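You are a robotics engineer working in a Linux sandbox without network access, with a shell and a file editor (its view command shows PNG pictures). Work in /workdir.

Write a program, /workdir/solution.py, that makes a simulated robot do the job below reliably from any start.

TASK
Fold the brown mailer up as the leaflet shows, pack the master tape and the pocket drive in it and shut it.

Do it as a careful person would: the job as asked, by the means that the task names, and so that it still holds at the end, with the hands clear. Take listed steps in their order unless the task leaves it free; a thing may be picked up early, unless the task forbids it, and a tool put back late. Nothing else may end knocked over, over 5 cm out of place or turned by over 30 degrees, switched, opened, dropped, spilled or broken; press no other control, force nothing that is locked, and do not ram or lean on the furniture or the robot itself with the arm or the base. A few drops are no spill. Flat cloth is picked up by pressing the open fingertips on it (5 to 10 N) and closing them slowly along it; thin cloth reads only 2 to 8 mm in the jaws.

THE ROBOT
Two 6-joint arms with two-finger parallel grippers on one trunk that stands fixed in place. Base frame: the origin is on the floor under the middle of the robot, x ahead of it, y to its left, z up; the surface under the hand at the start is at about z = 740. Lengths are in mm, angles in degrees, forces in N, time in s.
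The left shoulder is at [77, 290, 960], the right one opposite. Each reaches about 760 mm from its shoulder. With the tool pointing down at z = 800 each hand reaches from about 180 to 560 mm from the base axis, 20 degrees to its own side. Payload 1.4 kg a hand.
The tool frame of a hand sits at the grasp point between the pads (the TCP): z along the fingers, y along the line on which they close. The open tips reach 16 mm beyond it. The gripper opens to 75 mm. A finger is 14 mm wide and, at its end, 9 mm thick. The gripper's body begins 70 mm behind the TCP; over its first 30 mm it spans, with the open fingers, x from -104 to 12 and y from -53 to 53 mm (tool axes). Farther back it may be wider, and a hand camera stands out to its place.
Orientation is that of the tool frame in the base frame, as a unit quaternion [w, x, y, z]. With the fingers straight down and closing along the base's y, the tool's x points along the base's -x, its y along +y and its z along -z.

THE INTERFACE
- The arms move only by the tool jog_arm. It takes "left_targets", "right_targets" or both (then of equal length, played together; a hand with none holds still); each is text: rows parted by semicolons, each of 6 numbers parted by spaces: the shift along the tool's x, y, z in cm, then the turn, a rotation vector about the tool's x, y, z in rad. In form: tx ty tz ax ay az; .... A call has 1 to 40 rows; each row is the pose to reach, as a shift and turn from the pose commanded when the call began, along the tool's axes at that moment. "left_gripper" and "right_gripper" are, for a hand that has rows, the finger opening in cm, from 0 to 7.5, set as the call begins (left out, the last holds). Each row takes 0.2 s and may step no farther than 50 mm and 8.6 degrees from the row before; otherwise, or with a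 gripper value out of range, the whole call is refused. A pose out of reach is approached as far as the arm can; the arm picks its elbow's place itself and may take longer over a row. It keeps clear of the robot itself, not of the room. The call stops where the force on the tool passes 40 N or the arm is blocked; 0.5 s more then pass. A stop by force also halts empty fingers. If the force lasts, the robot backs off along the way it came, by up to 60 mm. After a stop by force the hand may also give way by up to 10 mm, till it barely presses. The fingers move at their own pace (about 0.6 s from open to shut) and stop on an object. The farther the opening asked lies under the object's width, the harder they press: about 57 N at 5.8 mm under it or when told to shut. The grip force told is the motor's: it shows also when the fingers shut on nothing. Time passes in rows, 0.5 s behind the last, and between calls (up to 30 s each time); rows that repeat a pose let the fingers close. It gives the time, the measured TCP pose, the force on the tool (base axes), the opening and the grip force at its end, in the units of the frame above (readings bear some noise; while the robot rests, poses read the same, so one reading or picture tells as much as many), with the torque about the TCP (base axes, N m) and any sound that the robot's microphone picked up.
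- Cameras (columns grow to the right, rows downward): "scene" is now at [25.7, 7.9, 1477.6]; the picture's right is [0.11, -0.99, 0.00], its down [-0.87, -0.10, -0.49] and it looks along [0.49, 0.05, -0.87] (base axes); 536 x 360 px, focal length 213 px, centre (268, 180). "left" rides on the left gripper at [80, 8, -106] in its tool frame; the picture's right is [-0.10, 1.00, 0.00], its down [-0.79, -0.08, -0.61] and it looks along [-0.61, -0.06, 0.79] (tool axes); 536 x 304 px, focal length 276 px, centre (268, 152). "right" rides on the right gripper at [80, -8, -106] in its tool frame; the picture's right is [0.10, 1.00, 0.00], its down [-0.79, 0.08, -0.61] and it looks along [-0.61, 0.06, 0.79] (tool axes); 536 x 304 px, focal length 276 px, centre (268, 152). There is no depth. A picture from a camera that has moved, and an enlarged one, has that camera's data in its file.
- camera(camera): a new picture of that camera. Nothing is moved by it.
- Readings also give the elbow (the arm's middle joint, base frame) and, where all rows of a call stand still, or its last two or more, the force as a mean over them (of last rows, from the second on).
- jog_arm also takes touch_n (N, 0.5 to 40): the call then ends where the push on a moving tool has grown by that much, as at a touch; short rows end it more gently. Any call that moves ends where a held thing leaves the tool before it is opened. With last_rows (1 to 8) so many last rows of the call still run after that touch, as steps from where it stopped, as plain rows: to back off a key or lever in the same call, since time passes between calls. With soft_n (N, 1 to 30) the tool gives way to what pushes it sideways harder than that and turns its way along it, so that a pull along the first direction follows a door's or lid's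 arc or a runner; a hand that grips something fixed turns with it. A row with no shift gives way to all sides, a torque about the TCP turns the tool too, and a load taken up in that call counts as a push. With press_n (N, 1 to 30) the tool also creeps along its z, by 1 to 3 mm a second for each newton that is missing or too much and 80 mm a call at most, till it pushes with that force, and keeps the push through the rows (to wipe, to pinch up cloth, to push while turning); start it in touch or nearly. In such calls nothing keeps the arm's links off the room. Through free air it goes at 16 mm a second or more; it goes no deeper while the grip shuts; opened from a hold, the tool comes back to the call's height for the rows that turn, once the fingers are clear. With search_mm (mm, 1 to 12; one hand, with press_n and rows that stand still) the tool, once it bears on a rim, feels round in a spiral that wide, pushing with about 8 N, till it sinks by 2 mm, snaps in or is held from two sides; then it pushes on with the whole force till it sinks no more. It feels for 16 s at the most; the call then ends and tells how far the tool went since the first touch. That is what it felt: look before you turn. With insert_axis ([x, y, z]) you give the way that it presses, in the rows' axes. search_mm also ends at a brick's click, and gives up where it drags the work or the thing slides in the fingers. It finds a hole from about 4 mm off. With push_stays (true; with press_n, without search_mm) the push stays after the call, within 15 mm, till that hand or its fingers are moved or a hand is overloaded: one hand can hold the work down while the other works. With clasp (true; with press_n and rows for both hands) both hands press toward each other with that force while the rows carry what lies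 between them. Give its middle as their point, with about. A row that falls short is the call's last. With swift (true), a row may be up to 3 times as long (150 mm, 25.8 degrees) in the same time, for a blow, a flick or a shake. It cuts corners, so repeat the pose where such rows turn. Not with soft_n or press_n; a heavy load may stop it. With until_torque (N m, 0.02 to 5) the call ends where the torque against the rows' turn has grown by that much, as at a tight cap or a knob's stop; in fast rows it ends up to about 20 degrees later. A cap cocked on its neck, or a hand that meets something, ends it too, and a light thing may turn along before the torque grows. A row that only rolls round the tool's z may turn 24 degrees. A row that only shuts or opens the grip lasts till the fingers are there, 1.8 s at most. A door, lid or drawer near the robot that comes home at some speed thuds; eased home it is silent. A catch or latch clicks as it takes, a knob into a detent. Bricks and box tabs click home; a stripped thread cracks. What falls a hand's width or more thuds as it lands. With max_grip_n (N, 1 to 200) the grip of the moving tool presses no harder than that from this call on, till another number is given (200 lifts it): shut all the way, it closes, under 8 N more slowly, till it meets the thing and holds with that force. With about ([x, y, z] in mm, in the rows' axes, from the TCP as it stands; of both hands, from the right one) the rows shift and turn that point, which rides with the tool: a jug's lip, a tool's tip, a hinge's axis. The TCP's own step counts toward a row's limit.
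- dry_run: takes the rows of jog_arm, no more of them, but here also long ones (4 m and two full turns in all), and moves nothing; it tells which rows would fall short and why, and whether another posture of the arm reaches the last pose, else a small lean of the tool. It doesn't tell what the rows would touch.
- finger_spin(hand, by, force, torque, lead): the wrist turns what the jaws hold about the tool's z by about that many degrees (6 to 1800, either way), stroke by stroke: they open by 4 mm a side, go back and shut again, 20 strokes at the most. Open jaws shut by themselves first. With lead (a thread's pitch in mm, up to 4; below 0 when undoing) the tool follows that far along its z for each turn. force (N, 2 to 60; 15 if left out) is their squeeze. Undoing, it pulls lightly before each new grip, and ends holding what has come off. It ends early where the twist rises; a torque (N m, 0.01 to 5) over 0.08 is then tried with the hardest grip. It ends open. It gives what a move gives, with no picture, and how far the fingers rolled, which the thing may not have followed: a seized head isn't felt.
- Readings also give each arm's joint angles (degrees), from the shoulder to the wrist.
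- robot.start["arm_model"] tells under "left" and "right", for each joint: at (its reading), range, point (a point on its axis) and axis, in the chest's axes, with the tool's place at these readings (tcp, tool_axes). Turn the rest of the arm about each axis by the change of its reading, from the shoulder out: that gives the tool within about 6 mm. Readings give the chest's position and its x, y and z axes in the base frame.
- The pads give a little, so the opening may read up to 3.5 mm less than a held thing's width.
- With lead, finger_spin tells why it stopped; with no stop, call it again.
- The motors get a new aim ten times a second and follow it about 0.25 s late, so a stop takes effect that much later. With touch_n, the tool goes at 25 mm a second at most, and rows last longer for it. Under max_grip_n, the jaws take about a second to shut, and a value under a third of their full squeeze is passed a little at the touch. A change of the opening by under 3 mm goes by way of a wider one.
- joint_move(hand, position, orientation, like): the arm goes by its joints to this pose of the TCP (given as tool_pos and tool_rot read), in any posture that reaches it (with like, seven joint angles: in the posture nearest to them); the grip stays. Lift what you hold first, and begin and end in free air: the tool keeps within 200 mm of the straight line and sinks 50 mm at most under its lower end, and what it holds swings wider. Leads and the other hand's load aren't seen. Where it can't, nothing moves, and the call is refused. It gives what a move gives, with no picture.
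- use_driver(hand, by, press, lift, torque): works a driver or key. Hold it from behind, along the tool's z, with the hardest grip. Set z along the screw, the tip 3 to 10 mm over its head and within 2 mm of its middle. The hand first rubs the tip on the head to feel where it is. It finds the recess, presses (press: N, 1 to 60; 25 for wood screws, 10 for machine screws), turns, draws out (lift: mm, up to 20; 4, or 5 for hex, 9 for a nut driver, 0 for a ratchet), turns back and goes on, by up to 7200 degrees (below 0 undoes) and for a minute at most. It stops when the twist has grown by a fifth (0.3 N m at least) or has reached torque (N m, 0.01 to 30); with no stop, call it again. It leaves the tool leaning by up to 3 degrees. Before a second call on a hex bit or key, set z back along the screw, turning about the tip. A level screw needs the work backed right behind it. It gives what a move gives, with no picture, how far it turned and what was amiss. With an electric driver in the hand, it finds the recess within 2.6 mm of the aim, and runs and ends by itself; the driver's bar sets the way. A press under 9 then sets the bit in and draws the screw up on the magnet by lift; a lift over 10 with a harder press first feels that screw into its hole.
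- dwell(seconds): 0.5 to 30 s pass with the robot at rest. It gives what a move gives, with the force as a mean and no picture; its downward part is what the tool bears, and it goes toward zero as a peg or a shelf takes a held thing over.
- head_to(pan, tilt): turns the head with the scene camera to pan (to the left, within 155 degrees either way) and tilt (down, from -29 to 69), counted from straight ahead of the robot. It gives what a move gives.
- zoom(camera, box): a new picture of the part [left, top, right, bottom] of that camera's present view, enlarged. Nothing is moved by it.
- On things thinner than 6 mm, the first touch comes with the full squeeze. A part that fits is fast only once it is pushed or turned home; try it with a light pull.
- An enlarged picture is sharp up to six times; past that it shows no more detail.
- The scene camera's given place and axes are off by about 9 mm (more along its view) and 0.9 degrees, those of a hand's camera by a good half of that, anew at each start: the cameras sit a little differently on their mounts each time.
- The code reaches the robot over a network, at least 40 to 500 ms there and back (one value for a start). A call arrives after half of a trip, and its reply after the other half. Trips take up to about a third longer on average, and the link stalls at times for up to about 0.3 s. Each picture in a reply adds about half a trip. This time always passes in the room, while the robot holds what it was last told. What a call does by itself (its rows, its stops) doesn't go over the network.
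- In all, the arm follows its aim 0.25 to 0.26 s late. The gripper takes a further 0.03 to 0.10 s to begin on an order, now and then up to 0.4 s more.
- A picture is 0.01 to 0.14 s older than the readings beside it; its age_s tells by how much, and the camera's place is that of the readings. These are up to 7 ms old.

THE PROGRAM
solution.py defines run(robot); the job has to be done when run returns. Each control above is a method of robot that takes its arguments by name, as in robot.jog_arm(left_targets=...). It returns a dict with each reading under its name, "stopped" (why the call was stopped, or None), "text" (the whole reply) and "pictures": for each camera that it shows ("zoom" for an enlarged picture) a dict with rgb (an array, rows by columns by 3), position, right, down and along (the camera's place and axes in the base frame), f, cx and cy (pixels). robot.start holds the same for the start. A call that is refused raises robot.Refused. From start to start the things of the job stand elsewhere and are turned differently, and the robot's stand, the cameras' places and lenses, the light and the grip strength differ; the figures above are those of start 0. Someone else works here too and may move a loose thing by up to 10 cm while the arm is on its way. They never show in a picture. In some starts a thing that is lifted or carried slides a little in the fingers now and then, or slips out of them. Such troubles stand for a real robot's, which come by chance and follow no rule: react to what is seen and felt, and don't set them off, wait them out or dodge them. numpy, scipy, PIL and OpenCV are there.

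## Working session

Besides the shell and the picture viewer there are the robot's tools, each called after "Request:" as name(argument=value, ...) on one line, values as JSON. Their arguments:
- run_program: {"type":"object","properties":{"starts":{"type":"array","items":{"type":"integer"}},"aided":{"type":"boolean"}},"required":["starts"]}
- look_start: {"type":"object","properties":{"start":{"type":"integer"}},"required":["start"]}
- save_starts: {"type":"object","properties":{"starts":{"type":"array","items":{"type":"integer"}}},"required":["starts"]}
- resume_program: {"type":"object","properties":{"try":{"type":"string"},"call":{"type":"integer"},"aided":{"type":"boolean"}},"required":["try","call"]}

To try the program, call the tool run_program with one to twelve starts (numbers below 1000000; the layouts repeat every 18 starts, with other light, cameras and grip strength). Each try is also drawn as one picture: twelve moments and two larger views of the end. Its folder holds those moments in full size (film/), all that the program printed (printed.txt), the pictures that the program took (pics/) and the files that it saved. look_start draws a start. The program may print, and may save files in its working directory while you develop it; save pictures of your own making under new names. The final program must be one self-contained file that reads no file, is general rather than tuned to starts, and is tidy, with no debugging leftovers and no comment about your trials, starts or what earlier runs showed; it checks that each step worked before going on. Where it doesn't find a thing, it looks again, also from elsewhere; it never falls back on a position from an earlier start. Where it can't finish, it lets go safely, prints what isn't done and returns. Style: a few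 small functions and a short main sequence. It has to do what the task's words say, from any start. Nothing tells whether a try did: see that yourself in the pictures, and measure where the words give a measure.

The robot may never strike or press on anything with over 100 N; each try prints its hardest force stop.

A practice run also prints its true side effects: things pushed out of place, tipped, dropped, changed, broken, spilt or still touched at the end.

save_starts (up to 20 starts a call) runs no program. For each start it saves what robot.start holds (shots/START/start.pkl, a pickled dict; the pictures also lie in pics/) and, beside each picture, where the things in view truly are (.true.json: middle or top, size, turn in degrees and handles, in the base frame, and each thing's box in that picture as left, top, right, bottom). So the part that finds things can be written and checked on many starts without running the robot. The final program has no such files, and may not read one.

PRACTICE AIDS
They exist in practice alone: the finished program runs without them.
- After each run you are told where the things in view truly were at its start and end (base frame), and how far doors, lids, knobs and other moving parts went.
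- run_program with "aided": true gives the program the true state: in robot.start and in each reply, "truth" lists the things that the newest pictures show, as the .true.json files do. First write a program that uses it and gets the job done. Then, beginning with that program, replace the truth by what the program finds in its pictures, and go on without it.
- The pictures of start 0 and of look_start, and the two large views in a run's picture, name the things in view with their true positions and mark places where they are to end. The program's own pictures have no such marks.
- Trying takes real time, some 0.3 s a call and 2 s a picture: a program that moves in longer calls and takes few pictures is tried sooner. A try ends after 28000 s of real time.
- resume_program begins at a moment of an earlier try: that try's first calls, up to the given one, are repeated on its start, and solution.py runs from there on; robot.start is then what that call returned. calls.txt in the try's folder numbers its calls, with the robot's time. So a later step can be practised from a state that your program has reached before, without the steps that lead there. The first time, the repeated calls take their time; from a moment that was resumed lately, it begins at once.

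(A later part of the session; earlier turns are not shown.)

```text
truly, at the start (base frame, mm): brown mailer middle [328.0, -68.0, 741.0], turned -126.0 degrees; master tape middle [487.0, -168.0, 751.0], turned -102.0 degrees; brown mailer inside top [331.0, -70.0, 743.0], turned -126.0 degrees; pocket drive middle [380.0, -296.0, 750.0], turned 22.0 degrees; brown mailer front wall middle [261.0, -20.0, 741.0], turned to 0.0 degrees (shut 90.0, open 0.0); brown mailer left front ear middle [322.0, 63.0, 741.0], turned to -0.0 degrees (shut 90.0, open 0.0); brown mailer right lid wing middle [405.0, -239.0, 741.0], turned to -0.0 degrees (shut 90.0, open 0.0); brown mailer left outer wall middle [394.0, 25.0, 741.0], turned to 0.0 degrees (shut 90.0, open 0.0); brown mailer right back ear middle [334.0, -198.0, 741.0], turned to -0.0 degrees (shut 90.0, open 0.0); brown mailer right front ear middle [203.0, -104.0, 741.0], turned to -0.0 degrees (shut 90.0, open 0.0); brown mailer left wall top middle [414.0, 53.0, 741.0], turned to 0.0 degrees (shut 90.0, open 0.0); brown mailer right inner wall middle [223.0, -215.0, 741.0], turned to -0.0 degrees (shut 90.0, open 0.0); brown mailer right outer wall middle [262.0, -160.0, 741.0], turned to -0.0 degrees (shut 90.0, open 0.0); brown mailer right wall top middle [242.0, -188.0, 741.0], turned to -0.0 degrees (shut 90.0, open 0.0); brown mailer left inner wall middle [433.0, 79.0, 741.0], turned to 0.0 degrees (shut 90.0, open 0.0); brown mailer back wall middle [395.0, -115.0, 741.0], turned to -0.0 degrees (shut 90.0, open 0.0)
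truly, at the end (base frame, mm): brown mailer middle [436.0, 24.0, 741.0], turned -90.0 degrees; master tape middle [444.0, 38.0, 751.0], turned -88.0 degrees; brown mailer inside top [440.0, 24.0, 743.0], turned -90.0 degrees; pocket drive middle [442.0, 30.0, 768.0], turned 94.0 degrees; green plug middle [373.0, 391.0, 746.0], turned -90.0 degrees; green synth lead middle [278.0, 412.0, 743.0]; brown mailer left wall top middle [436.0, 104.0, 803.0], turned to 79.2 degrees (shut 90.0, open 0.0); brown mailer left lid wing middle [433.0, 93.0, 813.0], turned to 98.2 degrees (shut 90.0, open 0.0); green plug middle [373.0, 433.0, 746.0], turned -90.0 degrees; brown mailer left front ear middle [408.0, 104.0, 770.0], turned to 90.0 degrees (shut 90.0, open 0.0); brown mailer left outer wall middle [436.0, 108.0, 772.0], turned to 89.7 degrees (shut 90.0, open 0.0); brown mailer tuck flap middle [379.0, 24.0, 853.0], turned to 50.1 degrees (shut 90.0, open 0.0); brown mailer left inner wall middle [436.0, 101.0, 774.0], turned to 100.1 degrees (shut 90.0, open 0.0); brown mailer right wall top middle [436.0, -56.0, 803.0], turned to 78.3 degrees (shut 90.0, open 0.0); brown mailer right lid wing middle [433.0, -44.0, 813.0], turned to 99.3 degrees (shut 90.0, open 0.0); red plug middle [373.0, 480.0, 746.0], turned -90.0 degrees
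truly, parts that move: brown mailer front wall turns from 90 (shut) to 0 (open) degrees: 0 at the start, 0 to 145.4 on the way, 91.3 at the end; brown mailer left front ear turns from 90 (shut) to 0 (open) degrees: -0 at the start, -19.9 to 169.9 on the way, 90 at the end; brown mailer right lid wing turns from 90 (shut) to 0 (open) degrees: -0 at the start, -0.7 to 169.1 on the way, 99.3 at the end; brown mailer left outer wall turns from 90 (shut) to 0 (open) degrees: 0 at the start, 0 to 90.8 on the way, 89.7 at the end; brown mailer right back ear turns from 90 (shut) to 0 (open) degrees: -0 at the start, -0.6 to 144 on the way, 89.5 at the end; brown mailer right front ear turns from 90 (shut) to 0 (open) degrees: -0 at the start, -19.9 to 169.3 on the way, 90 at the end; brown mailer left wall top turns from 90 (shut) to 0 (open) degrees: 0 at the start, -0.2 to 84 on the way, 79.2 at the end; brown mailer right inner wall turns from 90 (shut) to 0 (open) degrees: -0 at the start, -0.2 to 111.5 on the way, 100.9 at the end

start 18: the program ran to its end; ended at 885 s after 380 calls; force stops 0; side effects: none; picture: runs/053_start18/film.png
truly, at the start (base frame, mm): brown mailer middle [476.0, 83.0, 742.0], turned -16.0 degrees; master tape middle [398.0, -150.0, 748.0], turned 117.0 degrees; brown mailer inside top [477.0, 87.0, 743.0], turned -16.0 degrees; pocket drive middle [524.0, -165.0, 748.0], turned 25.0 degrees; brown mailer left inner wall middle [302.0, 131.0, 742.0], turned to -0.0 degrees (shut 90.0, open 0.0); brown mailer left wall top middle [333.0, 123.0, 742.0], turned to -0.0 degrees (shut 90.0, open 0.0); brown mailer left outer wall middle [366.0, 114.0, 742.0], turned to -0.0 degrees (shut 90.0, open 0.0); brown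 mailer left front ear middle [355.0, 33.0, 742.0], turned to -0.0 degrees (shut 90.0, open 0.0); brown mailer left back ear middle [399.0, 188.0, 742.0], turned to -0.0 degrees (shut 90.0, open 0.0); brown mailer left lid wing middle [429.0, 265.0, 742.0], turned to -0.0 degrees (shut 90.0, open 0.0); brown mailer front wall middle [454.0, 4.0, 742.0], turned to -0.0 degrees (shut 90.0, open 0.0); brown mailer back wall middle [498.0, 162.0, 742.0], turned to -0.0 degrees (shut 90.0, open 0.0); brown mailer lid middle [519.0, 239.0, 742.0], turned to 0.0 degrees (shut 90.0, open 0.0); brown mailer right front ear middle [553.0, -22.0, 742.0], turned to -0.0 degrees (shut 90.0, open 0.0); brown mailer right outer wall middle [585.0, 52.0, 742.0], turned to -0.0 degrees (shut 90.0, open 0.0); brown mailer right back ear middle [596.0, 133.0, 742.0], turned to -0.0 degrees (shut 90.0, open 0.0)
truly, at the end (base frame, mm): brown mailer middle [407.0, 11.0, 741.0], turned -94.0 degrees; brown mailer inside top [411.0, 11.0, 743.0], turned -94.0 degrees; brown mailer left wall top middle [413.0, 91.0, 803.0], turned to 79.0 degrees (shut 90.0, open 0.0); brown mailer left front ear middle [383.0, 93.0, 771.0], turned to 89.6 degrees (shut 90.0, open 0.0); brown mailer left outer wall middle [413.0, 94.0, 772.0], turned to 89.6 degrees (shut 90.0, open 0.0); brown mailer left inner wall middle [412.0, 87.0, 774.0], turned to 100.2 degrees (shut 90.0, open 0.0); brown mailer left lid wing middle [413.0, 79.0, 778.0], turned to 99.2 degrees (shut 90.0, open 0.0); brown mailer right wall top middle [401.0, -69.0, 803.0], turned to 81.4 degrees (shut 90.0, open 0.0); brown mailer left back ear middle [441.0, 89.0, 770.0], turned to 89.5 degrees (shut 90.0, open 0.0); brown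 mailer right front ear middle [372.0, -67.0, 771.0], turned to 89.7 degrees (shut 90.0, open 0.0); brown mailer right outer wall middle [401.0, -72.0, 772.0], turned to 89.6 degrees (shut 90.0, open 0.0); green synth lead middle [378.0, 462.0, 743.0]; brown mailer right inner wall middle [401.0, -65.0, 774.0], turned to 97.8 degrees (shut 90.0, open 0.0); brown mailer right lid wing middle [403.0, -57.0, 778.0], turned to 100.0 degrees (shut 90.0, open 0.0); green plug middle [473.0, 441.0, 746.0], turned -90.0 degrees; brown mailer lid middle [407.0, 11.0, 800.0], turned to 91.6 degrees (shut 90.0, open 0.0)
truly, parts that move: brown mailer left inner wall turns from 90 (shut) to 0 (open) degrees: -0 at the start, -0 to 112.5 on the way, 100.2 at the end; brown mailer left wall top turns from 90 (shut) to 0 (open) degrees: -0 at the start, -0.1 to 95.6 on the way, 79 at the end; brown mailer left outer wall turns from 90 (shut) to 0 (open) degrees: -0 at the start, -0 to 90.6 on the way, 89.6 at the end; brown mailer left front ear turns from 90 (shut) to 0 (open) degrees: -0 at the start, -18.8 to 168.9 on the way, 89.6 at the end; brown mailer left back ear turns from 90 (shut) to 0 (open) degrees: -0 at the start, -0.2 to 148.9 on the way, 89.5 at the end; brown mailer left lid wing turns from 90 (shut) to 0 (open) degrees: -0 at the start, -24.8 to 169.3 on the way, 99.2 at the end; brown mailer front wall turns from 90 (shut) to 0 (open) degrees: -0 at the start, -0 to 145 on the way, 89.4 at the end; brown mailer back wall turns from 90 (shut) to 0 (open) degrees: -0 at the start, -0 to 91.3 on the way, 91 at the end

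start 28: the program ran to its end; ended at 940 s after 367 calls; force stops 0; side effects: none; picture: runs/053_start28/film.png
truly, at the start (base frame, mm): brown mailer middle [430.0, 68.0, 742.0], turned -70.0 degrees; master tape middle [344.0, -147.0, 748.0], turned 101.0 degrees; brown mailer inside top [434.0, 69.0, 743.0], turned -70.0 degrees; pocket drive middle [567.0, -172.0, 748.0], turned -165.0 degrees; brown mailer left front ear middle [320.0, 137.0, 742.0], turned to -0.0 degrees (shut 90.0, open 0.0); brown mailer left outer wall middle [392.0, 175.0, 742.0], turned to -0.0 degrees (shut 90.0, open 0.0); brown mailer front wall middle [353.0, 40.0, 742.0], turned to -0.0 degrees (shut 90.0, open 0.0); brown mailer left wall top middle [380.0, 207.0, 742.0], turned to -0.0 degrees (shut 90.0, open 0.0); brown mailer left inner wall middle [369.0, 238.0, 742.0], turned to -0.0 degrees (shut 90.0, open 0.0); brown mailer right front ear middle [389.0, -56.0, 742.0], turned to -0.0 degrees (shut 90.0, open 0.0); brown mailer left back ear middle [472.0, 191.0, 742.0], turned to -0.0 degrees (shut 90.0, open 0.0); brown mailer back wall middle [508.0, 95.0, 742.0], turned to -0.0 degrees (shut 90.0, open 0.0); brown mailer right inner wall middle [491.0, -102.0, 742.0], turned to -0.0 degrees (shut 90.0, open 0.0); brown mailer right wall top middle [480.0, -71.0, 742.0], turned to -0.0 degrees (shut 90.0, open 0.0); brown mailer right outer wall middle [469.0, -40.0, 742.0], turned to -0.0 degrees (shut 90.0, open 0.0); brown mailer left lid wing middle [551.0, 211.0, 742.0], turned to -0.0 degrees (shut 90.0, open 0.0)
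truly, at the end (base frame, mm): brown mailer middle [407.0, 8.0, 741.0], turned -94.0 degrees; brown mailer inside top [411.0, 7.0, 743.0], turned -94.0 degrees; brown mailer left wall top middle [413.0, 88.0, 803.0], turned to 78.3 degrees (shut 90.0, open 0.0); brown mailer left front ear middle [382.0, 90.0, 772.0], turned to 89.5 degrees (shut 90.0, open 0.0); brown mailer right wall top middle [402.0, -72.0, 803.0], turned to 79.4 degrees (shut 90.0, open 0.0); brown mailer left outer wall middle [413.0, 91.0, 772.0], turned to 89.7 degrees (shut 90.0, open 0.0); brown mailer left inner wall middle [412.0, 84.0, 774.0], turned to 100.9 degrees (shut 90.0, open 0.0); brown mailer left lid wing middle [413.0, 76.0, 778.0], turned to 98.6 degrees (shut 90.0, open 0.0); brown mailer right front ear middle [371.0, -70.0, 772.0], turned to 89.5 degrees (shut 90.0, open 0.0); brown mailer right outer wall middle [401.0, -76.0, 772.0], turned to 89.6 degrees (shut 90.0, open 0.0); brown mailer left back ear middle [441.0, 86.0, 770.0], turned to 89.5 degrees (shut 90.0, open 0.0); green synth lead middle [378.0, 462.0, 743.0]; brown mailer right inner wall middle [402.0, -69.0, 774.0], turned to 99.8 degrees (shut 90.0, open 0.0); brown mailer right lid wing middle [404.0, -61.0, 778.0], turned to 98.4 degrees (shut 90.0, open 0.0); brown mailer right back ear middle [430.0, -74.0, 770.0], turned to 89.5 degrees (shut 90.0, open 0.0); green plug middle [473.0, 441.0, 746.0], turned -90.0 degrees
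truly, parts that move: brown mailer left front ear turns from 90 (shut) to 0 (open) degrees: -0 at the start, -14.6 to 169.2 on the way, 89.5 at the end; brown mailer left outer wall turns from 90 (shut) to 0 (open) degrees: -0 at the start, -0 to 90.9 on the way, 89.7 at the end; brown mailer front wall turns from 90 (shut) to 0 (open) degrees: -0 at the start, -0 to 143.5 on the way, 87.5 at the end; brown mailer left wall top turns from 90 (shut) to 0 (open) degrees: -0 at the start, -0 to 90.7 on the way, 78.3 at the end; brown mailer left inner wall turns from 90 (shut) to 0 (open) degrees: -0 at the start, -0 to 111.1 on the way, 100.9 at the end; brown mailer right front ear turns from 90 (shut) to 0 (open) degrees: -0 at the start, -14.6 to 169.4 on the way, 89.5 at the end; brown mailer left back ear turns from 90 (shut) to 0 (open) degrees: -0 at the start, -0.5 to 156.7 on the way, 89.5 at the end; brown mailer back wall turns from 90 (shut) to 0 (open) degrees: -0 at the start, -0 to 91.3 on the way, 91.3 at the end

start 120: the program ran to its end; ended at 895 s after 407 calls; force stops 0; side effects: none; picture: runs/053_start120/film.png
truly, at the start (base frame, mm): brown mailer middle [378.0, 2.0, 741.0], turned -80.0 degrees; master tape middle [363.0, -278.0, 748.0], turned -73.0 degrees; brown mailer inside top [382.0, 3.0, 743.0], turned -80.0 degrees; pocket drive middle [552.0, -222.0, 748.0], turned 9.0 degrees; brown mailer right inner wall middle [410.0, -176.0, 741.0], turned to -0.0 degrees (shut 90.0, open 0.0); brown mailer right wall top middle [404.0, -143.0, 741.0], turned to -0.0 degrees (shut 90.0, open 0.0); brown mailer right front ear middle [317.0, -113.0, 741.0], turned to -0.0 degrees (shut 90.0, open 0.0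); green synth lead middle [378.0, 412.0, 743.0]; brown mailer right outer wall middle [398.0, -110.0, 741.0], turned to -0.0 degrees (shut 90.0, open 0.0); red synth lead middle [378.0, 501.0, 743.0]; green plug middle [473.0, 391.0, 746.0], turned -90.0 degrees; brown mailer right back ear middle [475.0, -84.0, 741.0], turned to 0.0 degrees (shut 90.0, open 0.0); green plug middle [473.0, 433.0, 746.0], turned -90.0 degrees; brown mailer front wall middle [298.0, -12.0, 741.0], turned to 0.0 degrees (shut 90.0, open 0.0); red plug middle [473.0, 480.0, 746.0], turned -90.0 degrees; red plug middle [473.0, 522.0, 746.0], turned -90.0 degrees
truly, at the end (base frame, mm): brown mailer middle [459.0, 8.0, 741.0], turned -76.0 degrees; pocket drive middle [463.0, 19.0, 768.0], turned 105.0 degrees; green synth lead middle [378.0, 412.0, 743.0]; brown mailer left wall top middle [439.0, 86.0, 803.0], turned to 80.2 degrees (shut 90.0, open 0.0); brown mailer left lid wing middle [439.0, 74.0, 814.0], turned to 97.7 degrees (shut 90.0, open 0.0); brown mailer left front ear middle [412.0, 79.0, 770.0], turned to 89.5 degrees (shut 90.0, open 0.0); green plug middle [473.0, 391.0, 746.0], turned -90.0 degrees; brown mailer left outer wall middle [438.0, 89.0, 772.0], turned to 89.6 degrees (shut 90.0, open 0.0); brown mailer left inner wall middle [440.0, 82.0, 774.0], turned to 99.0 degrees (shut 90.0, open 0.0); brown mailer tuck flap middle [404.0, -6.0, 853.0], turned to 51.7 degrees (shut 90.0, open 0.0); brown mailer right lid wing middle [473.0, -60.0, 814.0], turned to 96.8 degrees (shut 90.0, open 0.0); brown mailer left back ear middle [466.0, 93.0, 770.0], turned to 89.5 degrees (shut 90.0, open 0.0); brown mailer right wall top middle [479.0, -69.0, 803.0],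 turned to 80.6 degrees (shut 90.0, open 0.0); green plug middle [473.0, 433.0, 746.0], turned -90.0 degrees; red synth lead middle [378.0, 501.0, 743.0]; brown mailer right outer wall middle [480.0, -73.0, 772.0], turned to 89.6 degrees (shut 90.0, open 0.0)
truly, parts that move: brown mailer right inner wall turns from 90 (shut) to 0 (open) degrees: -0 at the start, -0 to 111.4 on the way, 98.6 at the end; brown mailer right wall top turns from 90 (shut) to 0 (open) degrees: -0 at the start, -0.2 to 97.7 on the way, 80.6 at the end; brown mailer right front ear turns from 90 (shut) to 0 (open) degrees: -0 at the start, -19.6 to 170.3 on the way, 89.5 at the end; brown mailer right outer wall turns from 90 (shut) to 0 (open) degrees: -0 at the start, -0 to 90.4 on the way, 89.6 at the end; brown mailer right back ear turns from 90 (shut) to 0 (open) degrees: 0 at the start, -1.1 to 147.3 on the way, 89.5 at the end; brown mailer front wall turns from 90 (shut) to 0 (open) degrees: 0 at the start, 0 to 145.3 on the way, 91.3 at the end; brown mailer left inner wall turns from 90 (shut) to 0 (open) degrees: -0 at the start, -0 to 110.9 on the way, 99 at the end; brown mailer left wall top turns from 90 (shut) to 0 (open) degrees: -0 at the start, -0 to 96.9 on the way, 80.2 at the end
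```

```bash
cd /workdir; for d in runs/053_start*; do echo "== $d"; grep -E '^(FAILED|STOPPED|GAVE|DONE|end)|leant' $d/log.txt | sed -E 's/ +/ /g; s/ (R|L) \[[^]]*\] F \[[^]]*\] op -?[0-9.]+//g' | cut -c1-170; done
```

```text
== runs/053_start120
GAVE UP Failed could not shut the lid
== runs/053_start18
STOPPED stopped in row 1 (left hand): the held thing left the tool; the commanded pose is now the measured one
STOPPED stopped in row 1 (right hand): the held thing left the tool; the commanded pose is now the measured one
STOPPED stopped in row 6 (right hand): the held thing left the tool; the commanded pose is now the measured one
end #379 t=883 box [407 11 741] -94/0 fw=89? bw=91? l=92? tf=88? llw=99 rlw=100
DONE
== runs/053_start19
STOPPED stopped in row 2 (right hand): the held thing left the tool; the commanded pose is now the measured one
STOPPED stopped in row 2 (left hand): the held thing left the tool; the commanded pose is now the measured one
STOPPED stopped in row 1 (right hand): the held thing left the tool; the commanded pose is now the measured one
STOPPED stopped in row 1 (right hand): the held thing left the tool; the commanded pose is now the measured one
STOPPED stopped in row 6 (right hand): the held thing left the tool; the commanded pose is now the measured one
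FAILED a move fell short #397 t=963 box [393 19 741] -102/0 LIMIT {'right': (4, [71, 31, 169, -88, 116, -59])}
FAILED a move fell short #404 t=980 box [393 19 741] -102/0 LIMIT {'right': (4, [71, 31, 169, -88, 116, -59])}
GAVE UP Failed could not shut the lid
== runs/053_start21
FAILED the fingers missed the lid #209 t=492 box [357 -4 741] -91/0 LIMIT {'left': (4, [-1, 40, 54, 88, 34, -69])}
FAILED the fingers missed the lid #231 t=534 box [354 -8 750] -99/9 LIMIT {'left': (3, [-1, 38, 58, 88, 34, -72])}
STOPPED stopped in row 1 (right hand): the held thing left the tool; the commanded pose is now the measured one
STOPPED stopped in row 3 (right hand): the held thing left the tool; the commanded pose is now the measured one
STOPPED stopped in row 2 (left hand): the held thing left the tool; the commanded pose is now the measured one
STOPPED stopped in row 1 (right hand): the held thing left the tool; the commanded pose is now the measured one
STOPPED stopped in row 1 (left hand): the held thing left the tool; the commanded pose is now the measured one
end #558 t=1150 box [394 -2 741] -112/0 fw=89? bw=91? l=92? tf=88? llw=101 rlw=97
DONE
== runs/053_start22
STOPPED stopped in row 1 (right hand): the held thing left the tool; the commanded pose is now the measured one
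end #359 t=912 box [386 17 741] -98/0 fw=83? bw=91? l=91? tf=88? llw=99 rlw=99?
DONE
== runs/053_start24
STOPPED stopped in row 3 (right hand): the held thing left the tool; the commanded pose is now the measured one
end #373 t=804 box [385 14 741] -97/0 fw=89? bw=91? l=92? tf=88? llw=99 rlw=99
DONE
== runs/053_start26
STOPPED stopped in row 2 (right hand): the held thing left the tool; the commanded pose is now the measured one
STOPPED stopped in row 3 (left hand): the held thing left the tool; the commanded pose is now the measured one
STOPPED stopped in row 3 (left hand): the held thing left the tool; the commanded pose is now the measured one
STOPPED stopped in row 4 (left hand): the held thing left the tool; the commanded pose is now the measured one
STOPPED stopped in row 1 (left hand): the held thing left the tool; the commanded pose is now the measured one
GAVE UP Failed could not shut the lid
== runs/053_start28
end #366 t=937 box [407 8 741] -94/0 fw=88? bw=91? l=91? tf=88? llw=99 rlw=98
DONE
== runs/053_start32
STOPPED stopped in row 2 (left hand): the held thing left the tool; the commanded pose is now the measured one
STOPPED stopped in row 6 (right hand): the held thing left the tool; the commanded pose is now the measured one
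STOPPED stopped in row 1 (right hand): the held thing left the tool; the commanded pose is now the measured one
end #398 t=898 box [387 20 741] -91/0 fw=89? bw=91? l=92? tf=88? llw=99 rlw=99
DONE
== runs/053_start33
STOPPED stopped in row 1 (right hand): the held thing left the tool; the commanded pose is now the measured one
STOPPED stopped in row 3 (right hand): the held thing left the tool; the commanded pose is now the measured one
STOPPED stopped in row 3 (right hand): the held thing left the tool; the commanded pose is now the measured one
STOPPED stopped in row 3 (right hand): the held thing left the tool; the commanded pose is now the measured one
FAILED the right wall is caught #358 t=780 box [455 68 742] -85/0
FAILED the right wall is caught #386 t=837 box [449 64 742] -88/0
FAILED the right wall is caught #403 t=874 box [448 62 742] -87/0
FAILED the right wall is caught #420 t=912 box [450 59 742] -86/0
GAVE UP Failed could not fold the right wall
== runs/053_start34
STOPPED stopped in row 6 (right hand): the force on the tool passed its limit at 40 N (the readings are from after the stop); the commanded pose is now the measured one
FAILED a move was stopped #43 t=97 box [254 -25 742] -53/0
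FAILED the fingers missed the lid #197 t=444 box [349 -59 784] -79/55 LIMIT {'left': (2, [2, 43, 50, 88, 34, -64])}
GAVE UP Failed the mailer is not to be made out
== runs/053_start35
end #363 t=786 box [396 14 741] -95/0 fw=89? bw=91? l=91? tf=88? llw=101 rlw=98
DONE
```

```bash
cd /workdir && cat > dev/seg.sh <<'E'
#!/bin/bash
# usage: dev/seg.sh RUN_start 'from-regex' nlines [skip] [width]
d=/workdir/runs/$1; echo "== $1"; n=$(grep -nE "$2" $d/log.txt | head -1 | cut -d: -f1)
tail -n +$n $d/log.txt | grep -Ev "^(view|calibrated|scene|away|MARK${4:+|$4})" | head -$3 | sed -E 's/ +/ /g; s/\[ /[/g; s/box \[([0-9]+ -?[0-9]+) [0-9]+\]/[\1]/; s/ op -?0\.[0-9]//g; s/([0-9])\.[0-9]?([] ])/\1\2/g; s/ t=[0-9]+//; s/(rfe|rbe|lfe|lbe|row|low|riw|liw|rwt|lwt)=[0-9]+\([0-9.?-]+\) ?//g' | cut -c1-${5:-170}
E
chmod +x dev/seg.sh; for s in 120 26 19 24; do dev/seg.sh 053_start$s '^MARK wings' 24 '  TEXT|STOPPED'; done
```

```text
== 053_start120
push 72 #348 [383 20] -90/0 bw=84 l=8 tf=77 R [21 76 161] F [-0 -0 -3] op 54.2
push 108 #349 [383 20] -90/0 bw=89 l=11 tf=66 R [16 66 147] F [-0 0 -5] op 54.2
straddle #350 [383 20] -90/0 bw=89 l=8 tf=66 R [14 63 152] F [-0 0 -6] op 36.5
free #351 [383 20] -90/0 bw=89 l=8 tf=66 llw=98 rlw=97 R [15 62 151] F [-0 0 -7] op 36.6
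lid 24 #352 [388 15] -88/0 fw=86 bw=91 l=49 tf=65 llw=98 rlw=97 R [22 6 124] F [0 1 -3] op 36.7
lid 48 #353 [388 15] -88/0 fw=86 bw=91 l=67 tf=64 llw=98 rlw=97 R [20 -14 110] F [0 -0 -0] op 36.3
lid 58 #354 [388 15] -88/0 fw=86 bw=91 l=76 tf=64 llw=98 rlw=97 R [21 -21 101] F [-0 0 -1] op 36.3
lid 70 #355 [390 18] -88/0 fw=86 bw=91 l=83 tf=52 llw=98 rlw=97 R [18 -26 93] F [-1 1 -3] op 35.8
firm #356 [390 18] -88/0 fw=86 bw=91 l=84 tf=48 llw=98 rlw=97 R [19 -26 91] F [0 -0 -3] op 36.1
open #357 [395 15] -86/0 fw=87 bw=91 l=83 tf=55 llw=98 rlw=97 R [29 -52 69] F [0 -0 -0] op 47.9
let go #358 [395 15] -86/0 fw=87 bw=91? l=83 tf=55 llw=98 rlw=97 R [27 -58 75] F [0 -0 -1 ] op 47.8
home #359 [395 15] -86/0 fw=89 bw=91? l=86 tf=39 llw=98 rlw=97 R [23 -54 76 ] F [-0 -1 -8] op 47.8
upright #362 [401 12] -90/0 fw=91 bw=91? l=86 tf=54 llw=98 rlw=97 R [23 -50 75] F [-0 -1 -8 ] op 47 L [-48 -53 51] F [2 3 -2]
shut #364 [400 13] -90/0 fw=91 bw=91? l=53 tf=52 llw=98 rlw=97 R [15 -52 157] F [0 0 0] op 48.0
look #367 fit 0.92 box [401 9 740] -90 err [1 -4 ] -0 tilt 0 fw=84(91?) bw=92(91?) l=54(53?) tf=84(52) rlw=99(97) llw=98(98) 
push 93 #369 [414 13] -86/0 bw=91 l=66 tf=63 R [19 -15 116] F [-0 1 -1] op 54.0
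push 108 #370 [433 14] -80/0 bw=91 l=66 tf=63 R [23 6 113] F [-0 0 -1 ] op 54.0
straddle #371 [433 14] -80/0 bw=91 l=67 tf=63 R [22 6 114] F [-0 0 -0] op 35.9
free #372 [433 14] -80/0 bw=91 l=71 tf=63 llw=98 rlw=97 R [29 -4 95] F [-0 0 -1] op 35.9
lid 24 #372 [433 14] -80/0 fw=91 bw=91 l=71 tf=63 llw=98 rlw=97 R [29 -4 95] F [-0 0 -1] op 35.9
lid 48 #372 [433 14] -80/0 fw=91 bw=91 l=71 tf=63 llw=98 rlw=97 R [29 -4 95] F [-0 0 -1] op 35.9
lid 58 #373 [433 14] -80/0 fw=91 bw=91 l=74 tf=63 llw=98 rlw=97 R [29 -7 91] F [0 0 -0] op 35.9
lid 70 #374 [433 14] -80/0 fw=91 bw=91 l=79 tf=63 llw=98 rlw=97 R [30 -14 80] F [0 -0 -0] op 35.9
firm #375 [430 11] -81/0 fw=91 bw=91 l=85 tf=61 llw=98 rlw=97 R [36 -25 62] F [-0 0 -2] op 36.2
== 053_start26
carried #448 [380 29] -90/1 L [-25 -51 39] F [-0 -0 0] op 2.3
look #454 fit 0.88 box [387 21 740] -90 err [7 -7] -0 tilt 0 fw=87(89?) bw=84(82?) l=9(10?) tf=57(50) rlw=99(100) llw=98(98) 
push 77 #456 [380 29] -90/0 bw=84 l=24 tf=63 R [22 59 153] F [-0 0 -3] op 53.9
push 108 #457 [380 29] -90/0 bw=85 l=29 tf=62 R [21 48 141] F [-1 1 -5] op 54.0
straddle #458 [380 29] -90/0 bw=84 l=27 tf=62 R [20 44 145 ] F [-2 2 -6] op 36.4
free #459 [380 29] -90/0 bw=85 l=30 tf=62 llw=98 rlw=100 R [22 39 141] F [-0 0 -6] op 36.3
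lid 24 #460 [379 28] -90/0 fw=89 bw=91 l=44 tf=62 llw=98 rlw=99 R [31 16 117] F [0 -0 -2] op 35.8
lid 48 #461 [373 27] -92/0 fw=89 bw=91 l=64 tf=62 llw=98 rlw=99 R [29 -8 106 ] F [-0 -0 -1] op 36.0
lid 58 #462 [371 27] -93/0 fw=89 bw=91 l=76 tf=62 llw=98 rlw=99 R [28 -18 93] F [0 -0 -0] op 36.0
lid 70 #463 [372 30] -93/0 fw=89 bw=91 l=85 tf=52 llw=98 rlw=99 R [25 -23 86] F [-2 0 -3] op 36.0
firm #464 [372 30] -93/0 fw=89 bw=91 l=85 tf=51 llw=98 rlw=99 R [25 -23 86] F [0 -0 -4] op 35.7
open #465 [368 30] -94/0 fw=90 bw=91 l=85 tf=47 llw=98 rlw=99 R [23 -22 86] F [0 -2 -3] op 47.3
let go #466 [346 25] -97/0 fw=90 bw=91 l=85 tf=48 llw=98 rlw=99 R [27 -41 77] F [-0 -0 -2] op 47.5
home #467 [345 24] -97/0 fw=90 bw=91 l=85 tf=48 llw=98 rlw=99 R [29 -42 72] F [-1 -1 -9] op 47.2
upright #470 [373 8] -104/0 fw=91 bw=91? l=86 tf=46 llw=98 rlw=99 R [36 -23 71] F [-3 -3 -9] op 47 L [-46 -48 62 ] F [7 8 -11]
shut #472 [370 10] -103/0 fw=91 bw=91? l=53 tf=51 llw=98 rlw=99 R [21 -43 149] F [1 -0 1] op 47.8
look #475 fit 0.79 box [377 2 740] -103 err [7 -7] -0 tilt 0 fw=87(91?) bw=93(91?) l=50(53?) tf=88(51?) rlw=100(99) llw=98(98) 
push 96 #477 [371 10] -103/0 bw=91 l=71 tf=58 R [17 -18 113] F [-1 1 -2] op 53.3
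push 108 #478 [388 8] -98/0 bw=91 l=73 tf=58 R [21 1 109] F [-1 1 -1] op 53.3
straddle #479 [394 7] -96/0 bw=91 l=70 tf=58 R [20 1 109] F [-1 1 -1] op 36.0
free #480 [394 6] -96/0 bw=91 l=78 tf=58 llw=98 rlw=99 R [31 -7 93] F [-1 1 -2] op 35.7
lid 24 #480 [394 6] -96/0 fw=91 bw=91 l=78 tf=58 llw=98 rlw=99 R [31 -7 93] F [-1 1 -2] op 35.7
lid 48 #480 [394 6] -96/0 fw=91 bw=91 l=78 tf=58 llw=98 rlw=99 R [31 -7 93] F [-1 1 -2] op 35.7
lid 58 #481 [400 6] -94/0 fw=91 bw=91 l=78 tf=59 llw=98 rlw=99 R [33 -13 82] F [-1 1 -1] op 35.7
== 053_start19
push 84 #372 [391 30] -93/0 bw=82 l=2 tf=112 R [23 65 146] F [-0 0 -2] op 54.1
push 108 #373 [391 30] -93/0 bw=82 l=4 tf=116 R [22 60 139] F [-1 1 -4] op 54.5
straddle #375 [390 31] -93/3 bw=82 l=5 tf=116 R [20 60 143] F [-1 1 -5] op 36.7
free #376 [390 31] -93/2 bw=82 l=8 tf=116 llw=99 rlw=100 R [21 55 141] F [-0 0 -6] op 36.8
lid 24 #377 [391 30] -93/0 fw=86 bw=86 l=30 tf=116 llw=99 rlw=100 R [24 12 126] F [0 1 -4] op 37.5
lid 48 #379 [396 30] -93/0 fw=86 bw=87 l=52 tf=111 llw=99 rlw=100 R [23 -8 108] F [1 -0 -1] op 36.1
lid 58 #380 [396 29] -93/0 fw=86 bw=88 l=61 tf=110 llw=99 rlw=100 R [24 -17 95] F [0 0 -1] op 36.1
lid 70 #381 [396 28] -93/0 fw=86 bw=88 l=72 tf=108 llw=99 rlw=100 R [25 -26 80] F [-1 1 -2] op 36.2
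firm #382 [395 26] -93/0 fw=85 bw=89 l=75 tf=103 llw=99 rlw=100 R [27 -29 76] F [-0 0 -4] op 36.0
open #383 [388 23] -93/0 fw=82 bw=89 l=73 tf=96 llw=99 rlw=100 R [29 -33 76] F [1 -2 -1] op 48.0
let go #384 [382 22] -94/0 fw=82 bw=89 l=86 tf=91 llw=99 rlw=100 R [38 -47 69] F [-0 -1 -0] op 48.0
home #385 [382 22] -94/0 fw=82 bw=89 l=94 tf=86 llw=99 rlw=100 R [38 -48 68 ] F [-2 -1 -8] op 47.8
upright #388 [393 19] -102/0 fw=83 bw=89? l=94 tf=86 llw=99 rlw=100 R [38 -44 67] F [-1 -1 -7] op 47 L [-51 -56 47] F [1 2 -0]
shut #390 [393 19] -102/0 fw=83 bw=89? l=87 tf=90 llw=99 rlw=100 R [26 -43 145] F [1 -0 3] op 47.8
look #395 fit 0.93 box [388 16 740] -102 err [-4 -2] -0 tilt 0 fw=83(83?) bw=91(89?) l=84(87?) tf=85(90?) rlw=99(100) llw=103(99) 
FAILED a move fell short #397 [393 19] -102/0 R [103 -91 102] F [-10 10 -0] op 54 L [-230 -130 189] F [-0 -0 0] LIMIT {'right': (4, [71, 31, 169, -88, 116, -59])}
look #402 fit 0.93 box [389 16 740] -102 err [-4 -2] -0 tilt 0 fw=83(83?) bw=91(89?) l=84(87?) tf=85(90?) rlw=99(100) llw=103(99) 
FAILED a move fell short #404 [393 19] -102/0 R [103 -91 102 ] F [-10 10 0] op 54 L [-230 -130 190] F [-0 -0 0] LIMIT {'right': (4, [71, 31, 169, -88, 116, -59])}
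look #409 fit 0.91 box [389 16 740] -102 err [-3 -2] -0 tilt 0 fw=82(83?) bw=91(89?) l=83(87?) tf=85(90?) rlw=99(100) llw=103(99) 
GAVE UP Failed could not shut the lid
== 053_start24
push 84 #352 [387 25] -88/0 bw=83 l=7 tf=90 R [20 73 157 ] F [-0 -0 -4 ] op 54.0
push 108 #353 [387 25] -88/0 bw=83 l=8 tf=116 R [19 67 143] F [-0 0 -4] op 54.2
straddle #354 [387 25] -88/0 bw=82 l=5 tf=116 R [18 63 147] F [-0 -0 -5] op 36.4
free #355 [387 25] -88/0 bw=82 l=7 tf=116 llw=99 rlw=99 R [18 59 146] F [0 0 -6] op 36.4
lid 24 #356 [387 25] -88/0 fw=85 bw=89 l=28 tf=116 llw=99 rlw=99 R [21 6 125] F [1 1 -3] op 36.3
lid 48 #357 [387 25] -88/0 fw=85 bw=91 l=42 tf=116 llw=99 rlw=99 R [20 -14 111] F [0 0 -2] op 36.2
lid 58 #358 [387 25] -88/0 fw=85 bw=91 l=51 tf=115 llw=99 rlw=99 R [21 -22 99] F [-0 1 -2] op 36.2
lid 70 #359 [387 25] -88/0 fw=85 bw=91 l=62 tf=114 llw=99 rlw=99 R [20 -30 84] F [-1 1 -3 ] op 36.3
firm #360 [385 22] -88/0 fw=84 bw=91 l=72 tf=105 llw=99 rlw=99 R [24 -37 75] F [-0 0 -3] op 36.2
open #361 [377 17] -89/0 fw=82 bw=91 l=69 tf=98 llw=99 rlw=99 R [27 -43 76] F [0 -1 -2 ] op 48.1
let go #362 [377 17] -89/0 fw=82 bw=91 l=69 tf=98 llw=99 rlw=99 R [27 -44 81] F [0 -1 -1] op 48.1
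home #363 [376 16] -90/0 fw=82 bw=91 l=91 tf=88 llw=99 rlw=99 R [34 -54 66] F [-0 -1 -6 ] op 47.7
upright #366 [385 14] -97/0 fw=89 bw=91? l=92 tf=88 llw=99 rlw=99 R [34 -50 66] F [-0 -1 -5] op 47 L [-50 -54 51] F [3 4 -4]
shut #368 [385 14] -97/0 fw=89 bw=91? l=92 tf=88 llw=99 rlw=99 R [19 -46 155] F [1 -0 1] op 47.8
look #371 fit 0.94 box [394 10 740] -96 err [9 -4 ] 0 tilt 0 fw=87(89?) bw=91(91?) l=92(92?) tf=88(88?) rlw=99(99) llw=98(99) 
look #373 fit 0.89 box [394 9 740] -96 err [9 -4] 0 tilt 0 fw=86(89?) bw=91(91?) l=92(92?) tf=88(88?) rlw=99(99) llw=98(99) 
end #373 [385 14] -97/0 fw=89? bw=91? l=92? tf=88? llw=99 rlw=99
DONE
```

```bash
cd /workdir && for s in 120 26 19 24 22 35 18 28 32 21; do echo "== $s"; awk '/^MARK packed/{p=1} p' runs/053_start$s/log.txt | grep -E '^(tuck 1[01]|rest|push|straddle|lid 70)' | head -9 | sed -E 's/ +/ /g; s/\[ /[/g; s/box \[[^]]*\] //; s/ op -?[0-9.]+//g; s/([0-9])\.[0-9]?([] ])/\1\2/g; s/ t=[0-9]+//; s/ #[0-9]+//; s/ L \[.*//' | cut -c1-110; done
```

```text
== 120
tuck 117 -91/0 bw=82 l=10 tf=111 R [19 41 135] F [-1 2 -6]
rest -90/0 bw=82 l=10 tf=65 R [64 75 223] F [0 -0 1 ]
rest -90/0 bw=82 l=3? tf=59? llw=1? rlw=97 R [146 56 120] F [0 0 0]
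rest -89/0 bw=83 l=3? tf=52? llw=98 rlw=97
push 72 -90/0 bw=84 l=8 tf=77 R [21 76 161] F [-0 -0 -3]
push 108 -90/0 bw=89 l=11 tf=66 R [16 66 147] F [-0 0 -5]
straddle -90/0 bw=89 l=8 tf=66 R [14 63 152] F [-0 0 -6]
lid 70 -88/0 fw=86 bw=91 l=83 tf=52 llw=98 rlw=97 R [18 -26 93] F [-1 1 -3]
push 93 -86/0 bw=91 l=66 tf=63 R [19 -15 116] F [-0 1 -1]
== 26
tuck 117 -92/14 bw=82? l=30 tf=107 R [20 44 129] F [-1 1 -5]
rest -91/12 bw=82 l=26 tf=62 R [62 67 221] F [0 0 1]
rest -92/0 bw=82 l=6? tf=51? llw=0? rlw=100 R [146 53 119 ] F [0 0 0]
rest -91/0 bw=83 l=6? tf=44? llw=99 rlw=100
push 77 -90/0 bw=84 l=24 tf=63 R [22 59 153] F [-0 0 -3]
push 108 -90/0 bw=85 l=29 tf=62 R [21 48 141] F [-1 1 -5]
straddle -90/0 bw=84 l=27 tf=62 R [20 44 145 ] F [-2 2 -6]
lid 70 -93/0 fw=89 bw=91 l=85 tf=52 llw=98 rlw=99 R [25 -23 86] F [-2 0 -3]
push 96 -103/0 bw=91 l=71 tf=58 R [17 -18 113] F [-1 1 -2]
== 19
tuck 117 -93/0 bw=84 l=9 tf=128 R [23 43 120] F [-1 1 -3 ]
rest -92/0 bw=84 l=9 tf=76 R [62 67 222] F [1 -0 1]
rest -91/0 bw=83 l=3? tf=58? llw=1? rlw=101 R [144 50 118] F [1 -0 1]
rest -93/0 bw=82 l=5? tf=61? llw=100 rlw=100
push 84 -93/0 bw=82 l=2 tf=112 R [23 65 146] F [-0 0 -2]
push 108 -93/0 bw=82 l=4 tf=116 R [22 60 139] F [-1 1 -4]
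straddle -93/3 bw=82 l=5 tf=116 R [20 60 143] F [-1 1 -5]
lid 70 -93/0 fw=86 bw=88 l=72 tf=108 llw=99 rlw=100 R [25 -26 80] F [-1 1 -2]
== 24
tuck 117 -89/0 bw=85 l=7 tf=121 R [20 41 128 ] F [-0 1 -4]
rest -89/0 bw=85 l=7 tf=71 R [63 74 226] F [-0 0 0]
rest -89/0 bw=83 l=4? tf=48? llw=1? rlw=99 R [146 52 121] F [-0 0 -0 ]
rest -88/0 bw=83 l=4? tf=57? llw=99 rlw=99
push 84 -88/0 bw=83 l=7 tf=90 R [20 73 157 ] F [-0 -0 -4 ]
push 108 -88/0 bw=83 l=8 tf=116 R [19 67 143] F [-0 0 -4]
straddle -88/0 bw=82 l=5 tf=116 R [18 63 147] F [-0 -0 -5]
lid 70 -88/0 fw=85 bw=91 l=62 tf=114 llw=99 rlw=99 R [20 -30 84] F [-1 1 -3 ]
== 22
tuck 117 -88/0 bw=83 l=8 tf=120 R [21 43 127] F [-1 2 -4]
rest -88/0 bw=83 l=7 tf=70 R [62 75 226] F [0 -0 0]
rest -88/0 bw=82 l=5? tf=49? llw=1? rlw=99 R [144 55 122] F [0 -0 0]
rest -88/0 bw=83 l=3? tf=52? llw=99 rlw=99
push 82 -88/0 bw=83 l=6 tf=86 R [23 71 156] F [-1 0 -4 ]
push 108 -88/0 bw=83 l=7 tf=110 R [20 65 144] F [-1 0 -5]
straddle -88/0 bw=83 l=4 tf=116 R [18 62 145] F [-1 1 -5]
lid 70 -88/0 fw=84 bw=89 l=63 tf=114 llw=99 rlw=99 R [20 -28 84] F [-0 1 -2]
== 35
tuck 117 -90/0 bw=86 l=6 tf=125 R [22 41 126] F [-1 1 -4]
rest -89/0 bw=86 l=5 tf=73 R [63 69 225] F [0 0 0]
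rest -89/0 bw=83 l=3? tf=58? llw=1? rlw=99 R [146 47 119] F [-0 0 0]
rest -89/0 bw=84 l=2? tf=53? llw=101 rlw=99
push 83 -89/0 bw=84 l=3 tf=102 R [22 67 154] F [-1 0 -3]
push 108 -89/0 bw=84 l=6 tf=116 R [21 60 141] F [-1 0 -4]
straddle -88/0 bw=84 l=5 tf=116 R [19 58 145] F [-1 1 -5]
lid 70 -88/0 fw=85 bw=91 l=68 tf=111 llw=101 rlw=99 R [23 -28 81] F [-0 1 -2]
== 18
tuck 117 -94/0 bw=85 l=8 tf=123 R [22 40 122] F [-1 2 -3]
rest -93/0 bw=85 l=8 tf=72 R [63 70 224] F [0 -0 1]
rest -92/1 bw=84 l=1? tf=51? llw=1? rlw=100 R [146 49 119] F [0 -0 0]
rest -91/0 bw=84 l=3? tf=56? llw=100 rlw=100
push 81 -91/0 bw=84 l=5 tf=98 R [21 67 153] F [-0 0 -3]
push 108 -91/0 bw=84 l=4 tf=116 R [21 60 137] F [-1 0 -3]
straddle -89/0 bw=83 l=5 tf=116 R [19 57 141] F [-0 1 -4]
lid 70 -90/0 fw=87 bw=91 l=68 tf=109 llw=99 rlw=100 R [21 -27 78] F [-1 1 -2]
== 28
tuck 117 -90/0 bw=85 l=8 tf=125 R [22 41 123] F [-0 1 -3]
rest -89/0 bw=85 l=7 tf=73 R [64 68 224] F [0 -0 0]
rest -88/0 bw=84 l=2? tf=55? llw=1? rlw=99 R [147 50 119 ] F [-0 0 0 ]
rest -88/0 bw=83 l=3? tf=56? llw=99 rlw=99
push 83 -88/0 bw=83 l=4 tf=108 R [21 67 150] F [-0 0 -3 ]
push 108 -88/0 bw=83 l=6 tf=116 R [20 63 141] F [-1 0 -4]
straddle -88/0 bw=83 l=5 tf=116 R [19 59 145] F [-1 1 -5]
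lid 70 -88/0 fw=85 bw=91 l=70 tf=114 llw=99 rlw=99 R [23 -31 79] F [-1 2 -3 ]
== 32
tuck 117 -93/0 bw=85 l=8 tf=122 R [23 39 122] F [-1 2 -3]
rest -92/0 bw=85 l=8 tf=71 R [64 70 223] F [0 0 0]
rest -92/0 bw=82 l=4? tf=48? llw=1? rlw=99 R [146 49 120] F [-0 0 0 ]
rest -91/0 bw=83 l=4? tf=55? llw=100 rlw=99
push 84 -91/0 bw=83 l=5 tf=97 R [21 70 154] F [-0 0 -3]
push 108 -91/0 bw=83 l=5 tf=116 R [19 61 139] F [-0 0 -3]
straddle -91/1 bw=83 l=4 tf=116 R [19 59 144] F [-1 1 -5 ]
lid 70 -91/0 fw=86 bw=91 l=69 tf=112 llw=99 rlw=99 R [23 -27 79] F [0 0 -1]
== 21
tuck 117 -91/0 bw=85 l=7 tf=124 R [20 45 122] F [0 1 -3 ]
rest -90/0 bw=86 l=6 tf=73 R [62 77 222] F [1 -0 1]
rest -91/0 bw=85 l=2? tf=56? llw=1? rlw=97 R [145 49 115] F [1 -0 1]
rest -89/0 bw=84 l=1? tf=55? llw=101 rlw=97
push 87 -92/0 bw=85 l=5 tf=91 R [19 71 155] F [-0 -0 -3]
push 108 -92/0 bw=85 l=6 tf=116 R [18 64 141] F [0 -0 -4]
straddle -92/0 bw=84 l=4 tf=116 R [17 61 145] F [-0 0 -5]
lid 70 -92/0 fw=90 bw=91 l=63 tf=114 llw=101 rlw=97 R [19 -28 82] F [0 0 -1]
push 91 -96/0 bw=91 l=92 tf=88 R [20 -26 90] F [-0 0 -0]
```

```bash
cd /workdir && for s in 34 21; do dev/seg.sh 053_start$s '^MARK ears' 16 'xx' 230; done; grep -B3 -A3 'passed its limit' runs/053_start34/log.txt | sed -E 's/ +/ /g' | cut -c1-220; dev/seg.sh 053_start26 '^MARK packed' 10 xx 200
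```

```text
== 053_start34
FAILED the fingers missed the lid #197 [349 -59] -79/55 R [290 -75 189] F [0 -0 0] op 44 L [-58 94 79] F [0 0 -0] LIMIT {'left': (2, [2, 43, 50, 88, 34, -64])}
look #203 fit 0.18 box [392 18 740] -80 err [43 77] -1 tilt 55 fw=84(86) bw=100(65?) llw=20(20?)
look #204 fit 0.29 box [403 -46 740] -79 err [54 12] 0 tilt 55 fw=86(86) bw=100(65?) llw=20(20?)
look #208 fit 0.17 box [392 19 740] -80 err [43 78] -1 tilt 55 fw=85(86) bw=100(65?) llw=20(20?)
look #209 fit 0.28 box [402 -46 740] -78 err [53 12] 0 tilt 55 fw=86(86) bw=99(65?) llw=20(20?)
look #213 fit 0.17 box [393 10 740] -80 err [44 69] -1 tilt 55 fw=87(86) bw=100(65?) llw=20(20?)
look #214 fit 0.34 box [402 -47 740] -78 err [53 11] 0 tilt 55 fw=85(86) bw=91(65?) llw=19(20?)
look #218 fit 0.19 box [391 22 740] -80 err [42 81] -1 tilt 55 fw=83(86) bw=98(65?) llw=20(20?)
look #219 fit 0.38 box [404 -46 740] -78 err [55 12] 0 tilt 55 fw=84(86) bw=94(65?) llw=19(20?)
GAVE UP Failed the mailer is not to be made out
== 053_start21
carried #200 [381 45] -91/3 L [-21 -51 42] F [0 0 -0] op 2.3
look #206 fit 0.91 box [378 45 741] -90 err [-2 0] 0 tilt 0 fw=84(85) bw=65(66?) llw=22(23)
FAILED the fingers missed the lid #209 [357 -4] -91/0 R [316 -65 190 ] F [-0 0 -0] op 45 L [-58 90 81] F [0 -0 -0 ] LIMIT {'left': (4, [-1, 40, 54, 88, 34, -69])}
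look #215 fit 0.36 box [355 21 741] -90 err [-1 25] 0 tilt 0 fw=84(85?) bw=102(69?) llw=22(22)
look #216 fit 0.91 box [355 -4 741] -90 err [-1 -0] 1 tilt 0 fw=83(85?) bw=69(69?) llw=21(22)
carried #222 [379 46] -91/0 L [-23 -54 35] F [0 0 0] op 2 LIMIT {'left': (2, [2, 37, 59, 88, 34, -69])}
look #228 fit 0.94 box [376 46 741] -90 err [-2 0] 0 tilt 0 fw=84(85) bw=69(69?) llw=21(22)
FAILED the fingers missed the lid #231 [354 -8] -99/9 R [317 -64 190] F [-0 -0 -0] op 45 L [-58 84 82] F [0 0 -0] LIMIT {'left': (3, [-1, 38, 58, 88, 34, -72])}
look #237 fit 0.32 box [355 21 741] -98 err [1 29] 0 tilt 0 fw=84(85?) bw=100(66?) llw=21(19)
look #238 fit 0.88 box [351 -8 741] -98 err [-2 -0] 0 tilt 0 fw=84(85?) bw=65(66?) llw=18(19)
carried #244 [382 45] -91/2 L [-24 -51 40] F [-0 0 0] op 2 LIMIT {'left': (1, [1, 36, 61, 88, 34, -72])}
look #250 fit 0.92 box [379 45 741] -90 err [-2 0] 0 tilt 0 fw=84(85) bw=66(67?) llw=18(19)
held #255 [389 42] -90/0 fw=85 bw=90 l=-2 L [-55 57 85] F [-0 0 -13] op 2 LIMIT {'left': (4, [-1, 40, 54, 88, 34, -69])}
look #256 fit 0.95 box [386 41 741] -89 err [-2 -0] 0 tilt 0 fw=83(85) bw=89(90) llw=18(-0)
touch #259 [388 43] -91/0 row=1 R [213 -27 -4] F [-5 0 -3] L [-58 51 85] F [-0 0 -13] op 2.1
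lift #260 [388 44] -91/0 row=44 R [156 -29 97] F [-2 0 -1] L [-58 52 85] F [-0 0 -13] op 2.1
look #34 fit 0.95 box [254.4 -30.3 740.6] -53.0 err [ 0.4 -6.3] -0.0 tilt 0 
saw #36 master tape 0.77 [ 483.5 -118.5 740.6] -152 err [ 0.5 -6.5] 0 tilt 0
saw #36 pocket drive 0.78 [ 317.5 -216.5 740.6] 94 err [ 1.5 -8.5] -0 tilt 3
STOPPED stopped in row 6 (right hand): the force on the tool passed its limit at 40 N (the readings are from after the stop); the commanded pose is now the measured one
FAILED a move was stopped #43 t=97 box [254 -25 742] -53/0 R [220.4 -93.3 18.6] F [-0. 0. -0.] op 0.1 L [-46.8 191.9 5. ] F [-0. -0. 0.] op 0.0
look #48 fit 0.98 box [254.3 -31. 740.6] -53.2 err [ 0.3 -6. ] -0.2 tilt 0 
saw #50 master tape 0.78 [ 483.5 -118.5 740.6] -152 err [ 0.5 -6.5] 0 tilt 0
== 053_start26
clamp #386 [377 27] -90/3 bw=82 l=14 tf=0 llw=-0 L [-59 60 115 ] F [-0 -1 -13] op 2.2
look #387 fit 0.96 box [386 20 740] -91 err [9 -6] -1 tilt 3 fw=87(86) bw=84(82) l=10(14) llw=-5(-0) 
tuck 19 #389 [379 28] -92/12 bw=82 l=28 tf=31 R [14 68 191] F [1 -5 -0] op 53 L [-57 65 111] F [-2 3 -12] op 2 LIMIT {'trail left': 14.5}
tuck 68 #390 [379 28] -92/12 bw=82 l=28 tf=69 R [19 44 167] F [-0 -2 -3] op 54 L [-56 65 111] F [-2 -0 -12] op 2 LIMIT {'trail left': 13.8}
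tuck 117 #391 [379 28] -92/14 bw=82? l=30 tf=107 R [20 44 129] F [-1 1 -5] op 54 L [-55 65 111] F [-3 -5 -12] op 2.3
rest #393 [377 28] -91/12 bw=82 l=26 tf=62 R [62 67 221] F [0 0 1] op 53 L [-55 63 112] F [-2 -5 -12] op 2.3
look #399 fit 0.93 box [389 20 740] -92 err [7 -6] -0 tilt 0 fw=84(86?) bw=84(82?) l=12(14?) tf=58(62) 
held #404 [381 26] -92/0 bw=82 l=14 tf=62? llw=0 rlw=0? L [-24 -56 48 ] F [0 -0 -16] op 2.2
look #405 fit 0.92 box [387 20 740] -92 err [6 -5] -0 tilt 0 fw=84(86) bw=84(82) l=12(14) tf=58(62?) 
wing 20 #407 [380 26] -93/3 bw=82? l=17 tf=62? llw=0? rlw=26 R [106 54 94] F [-0 -2 0] op 51 L [-23 -56 47] F [0 -0 -16] op 2.2
```

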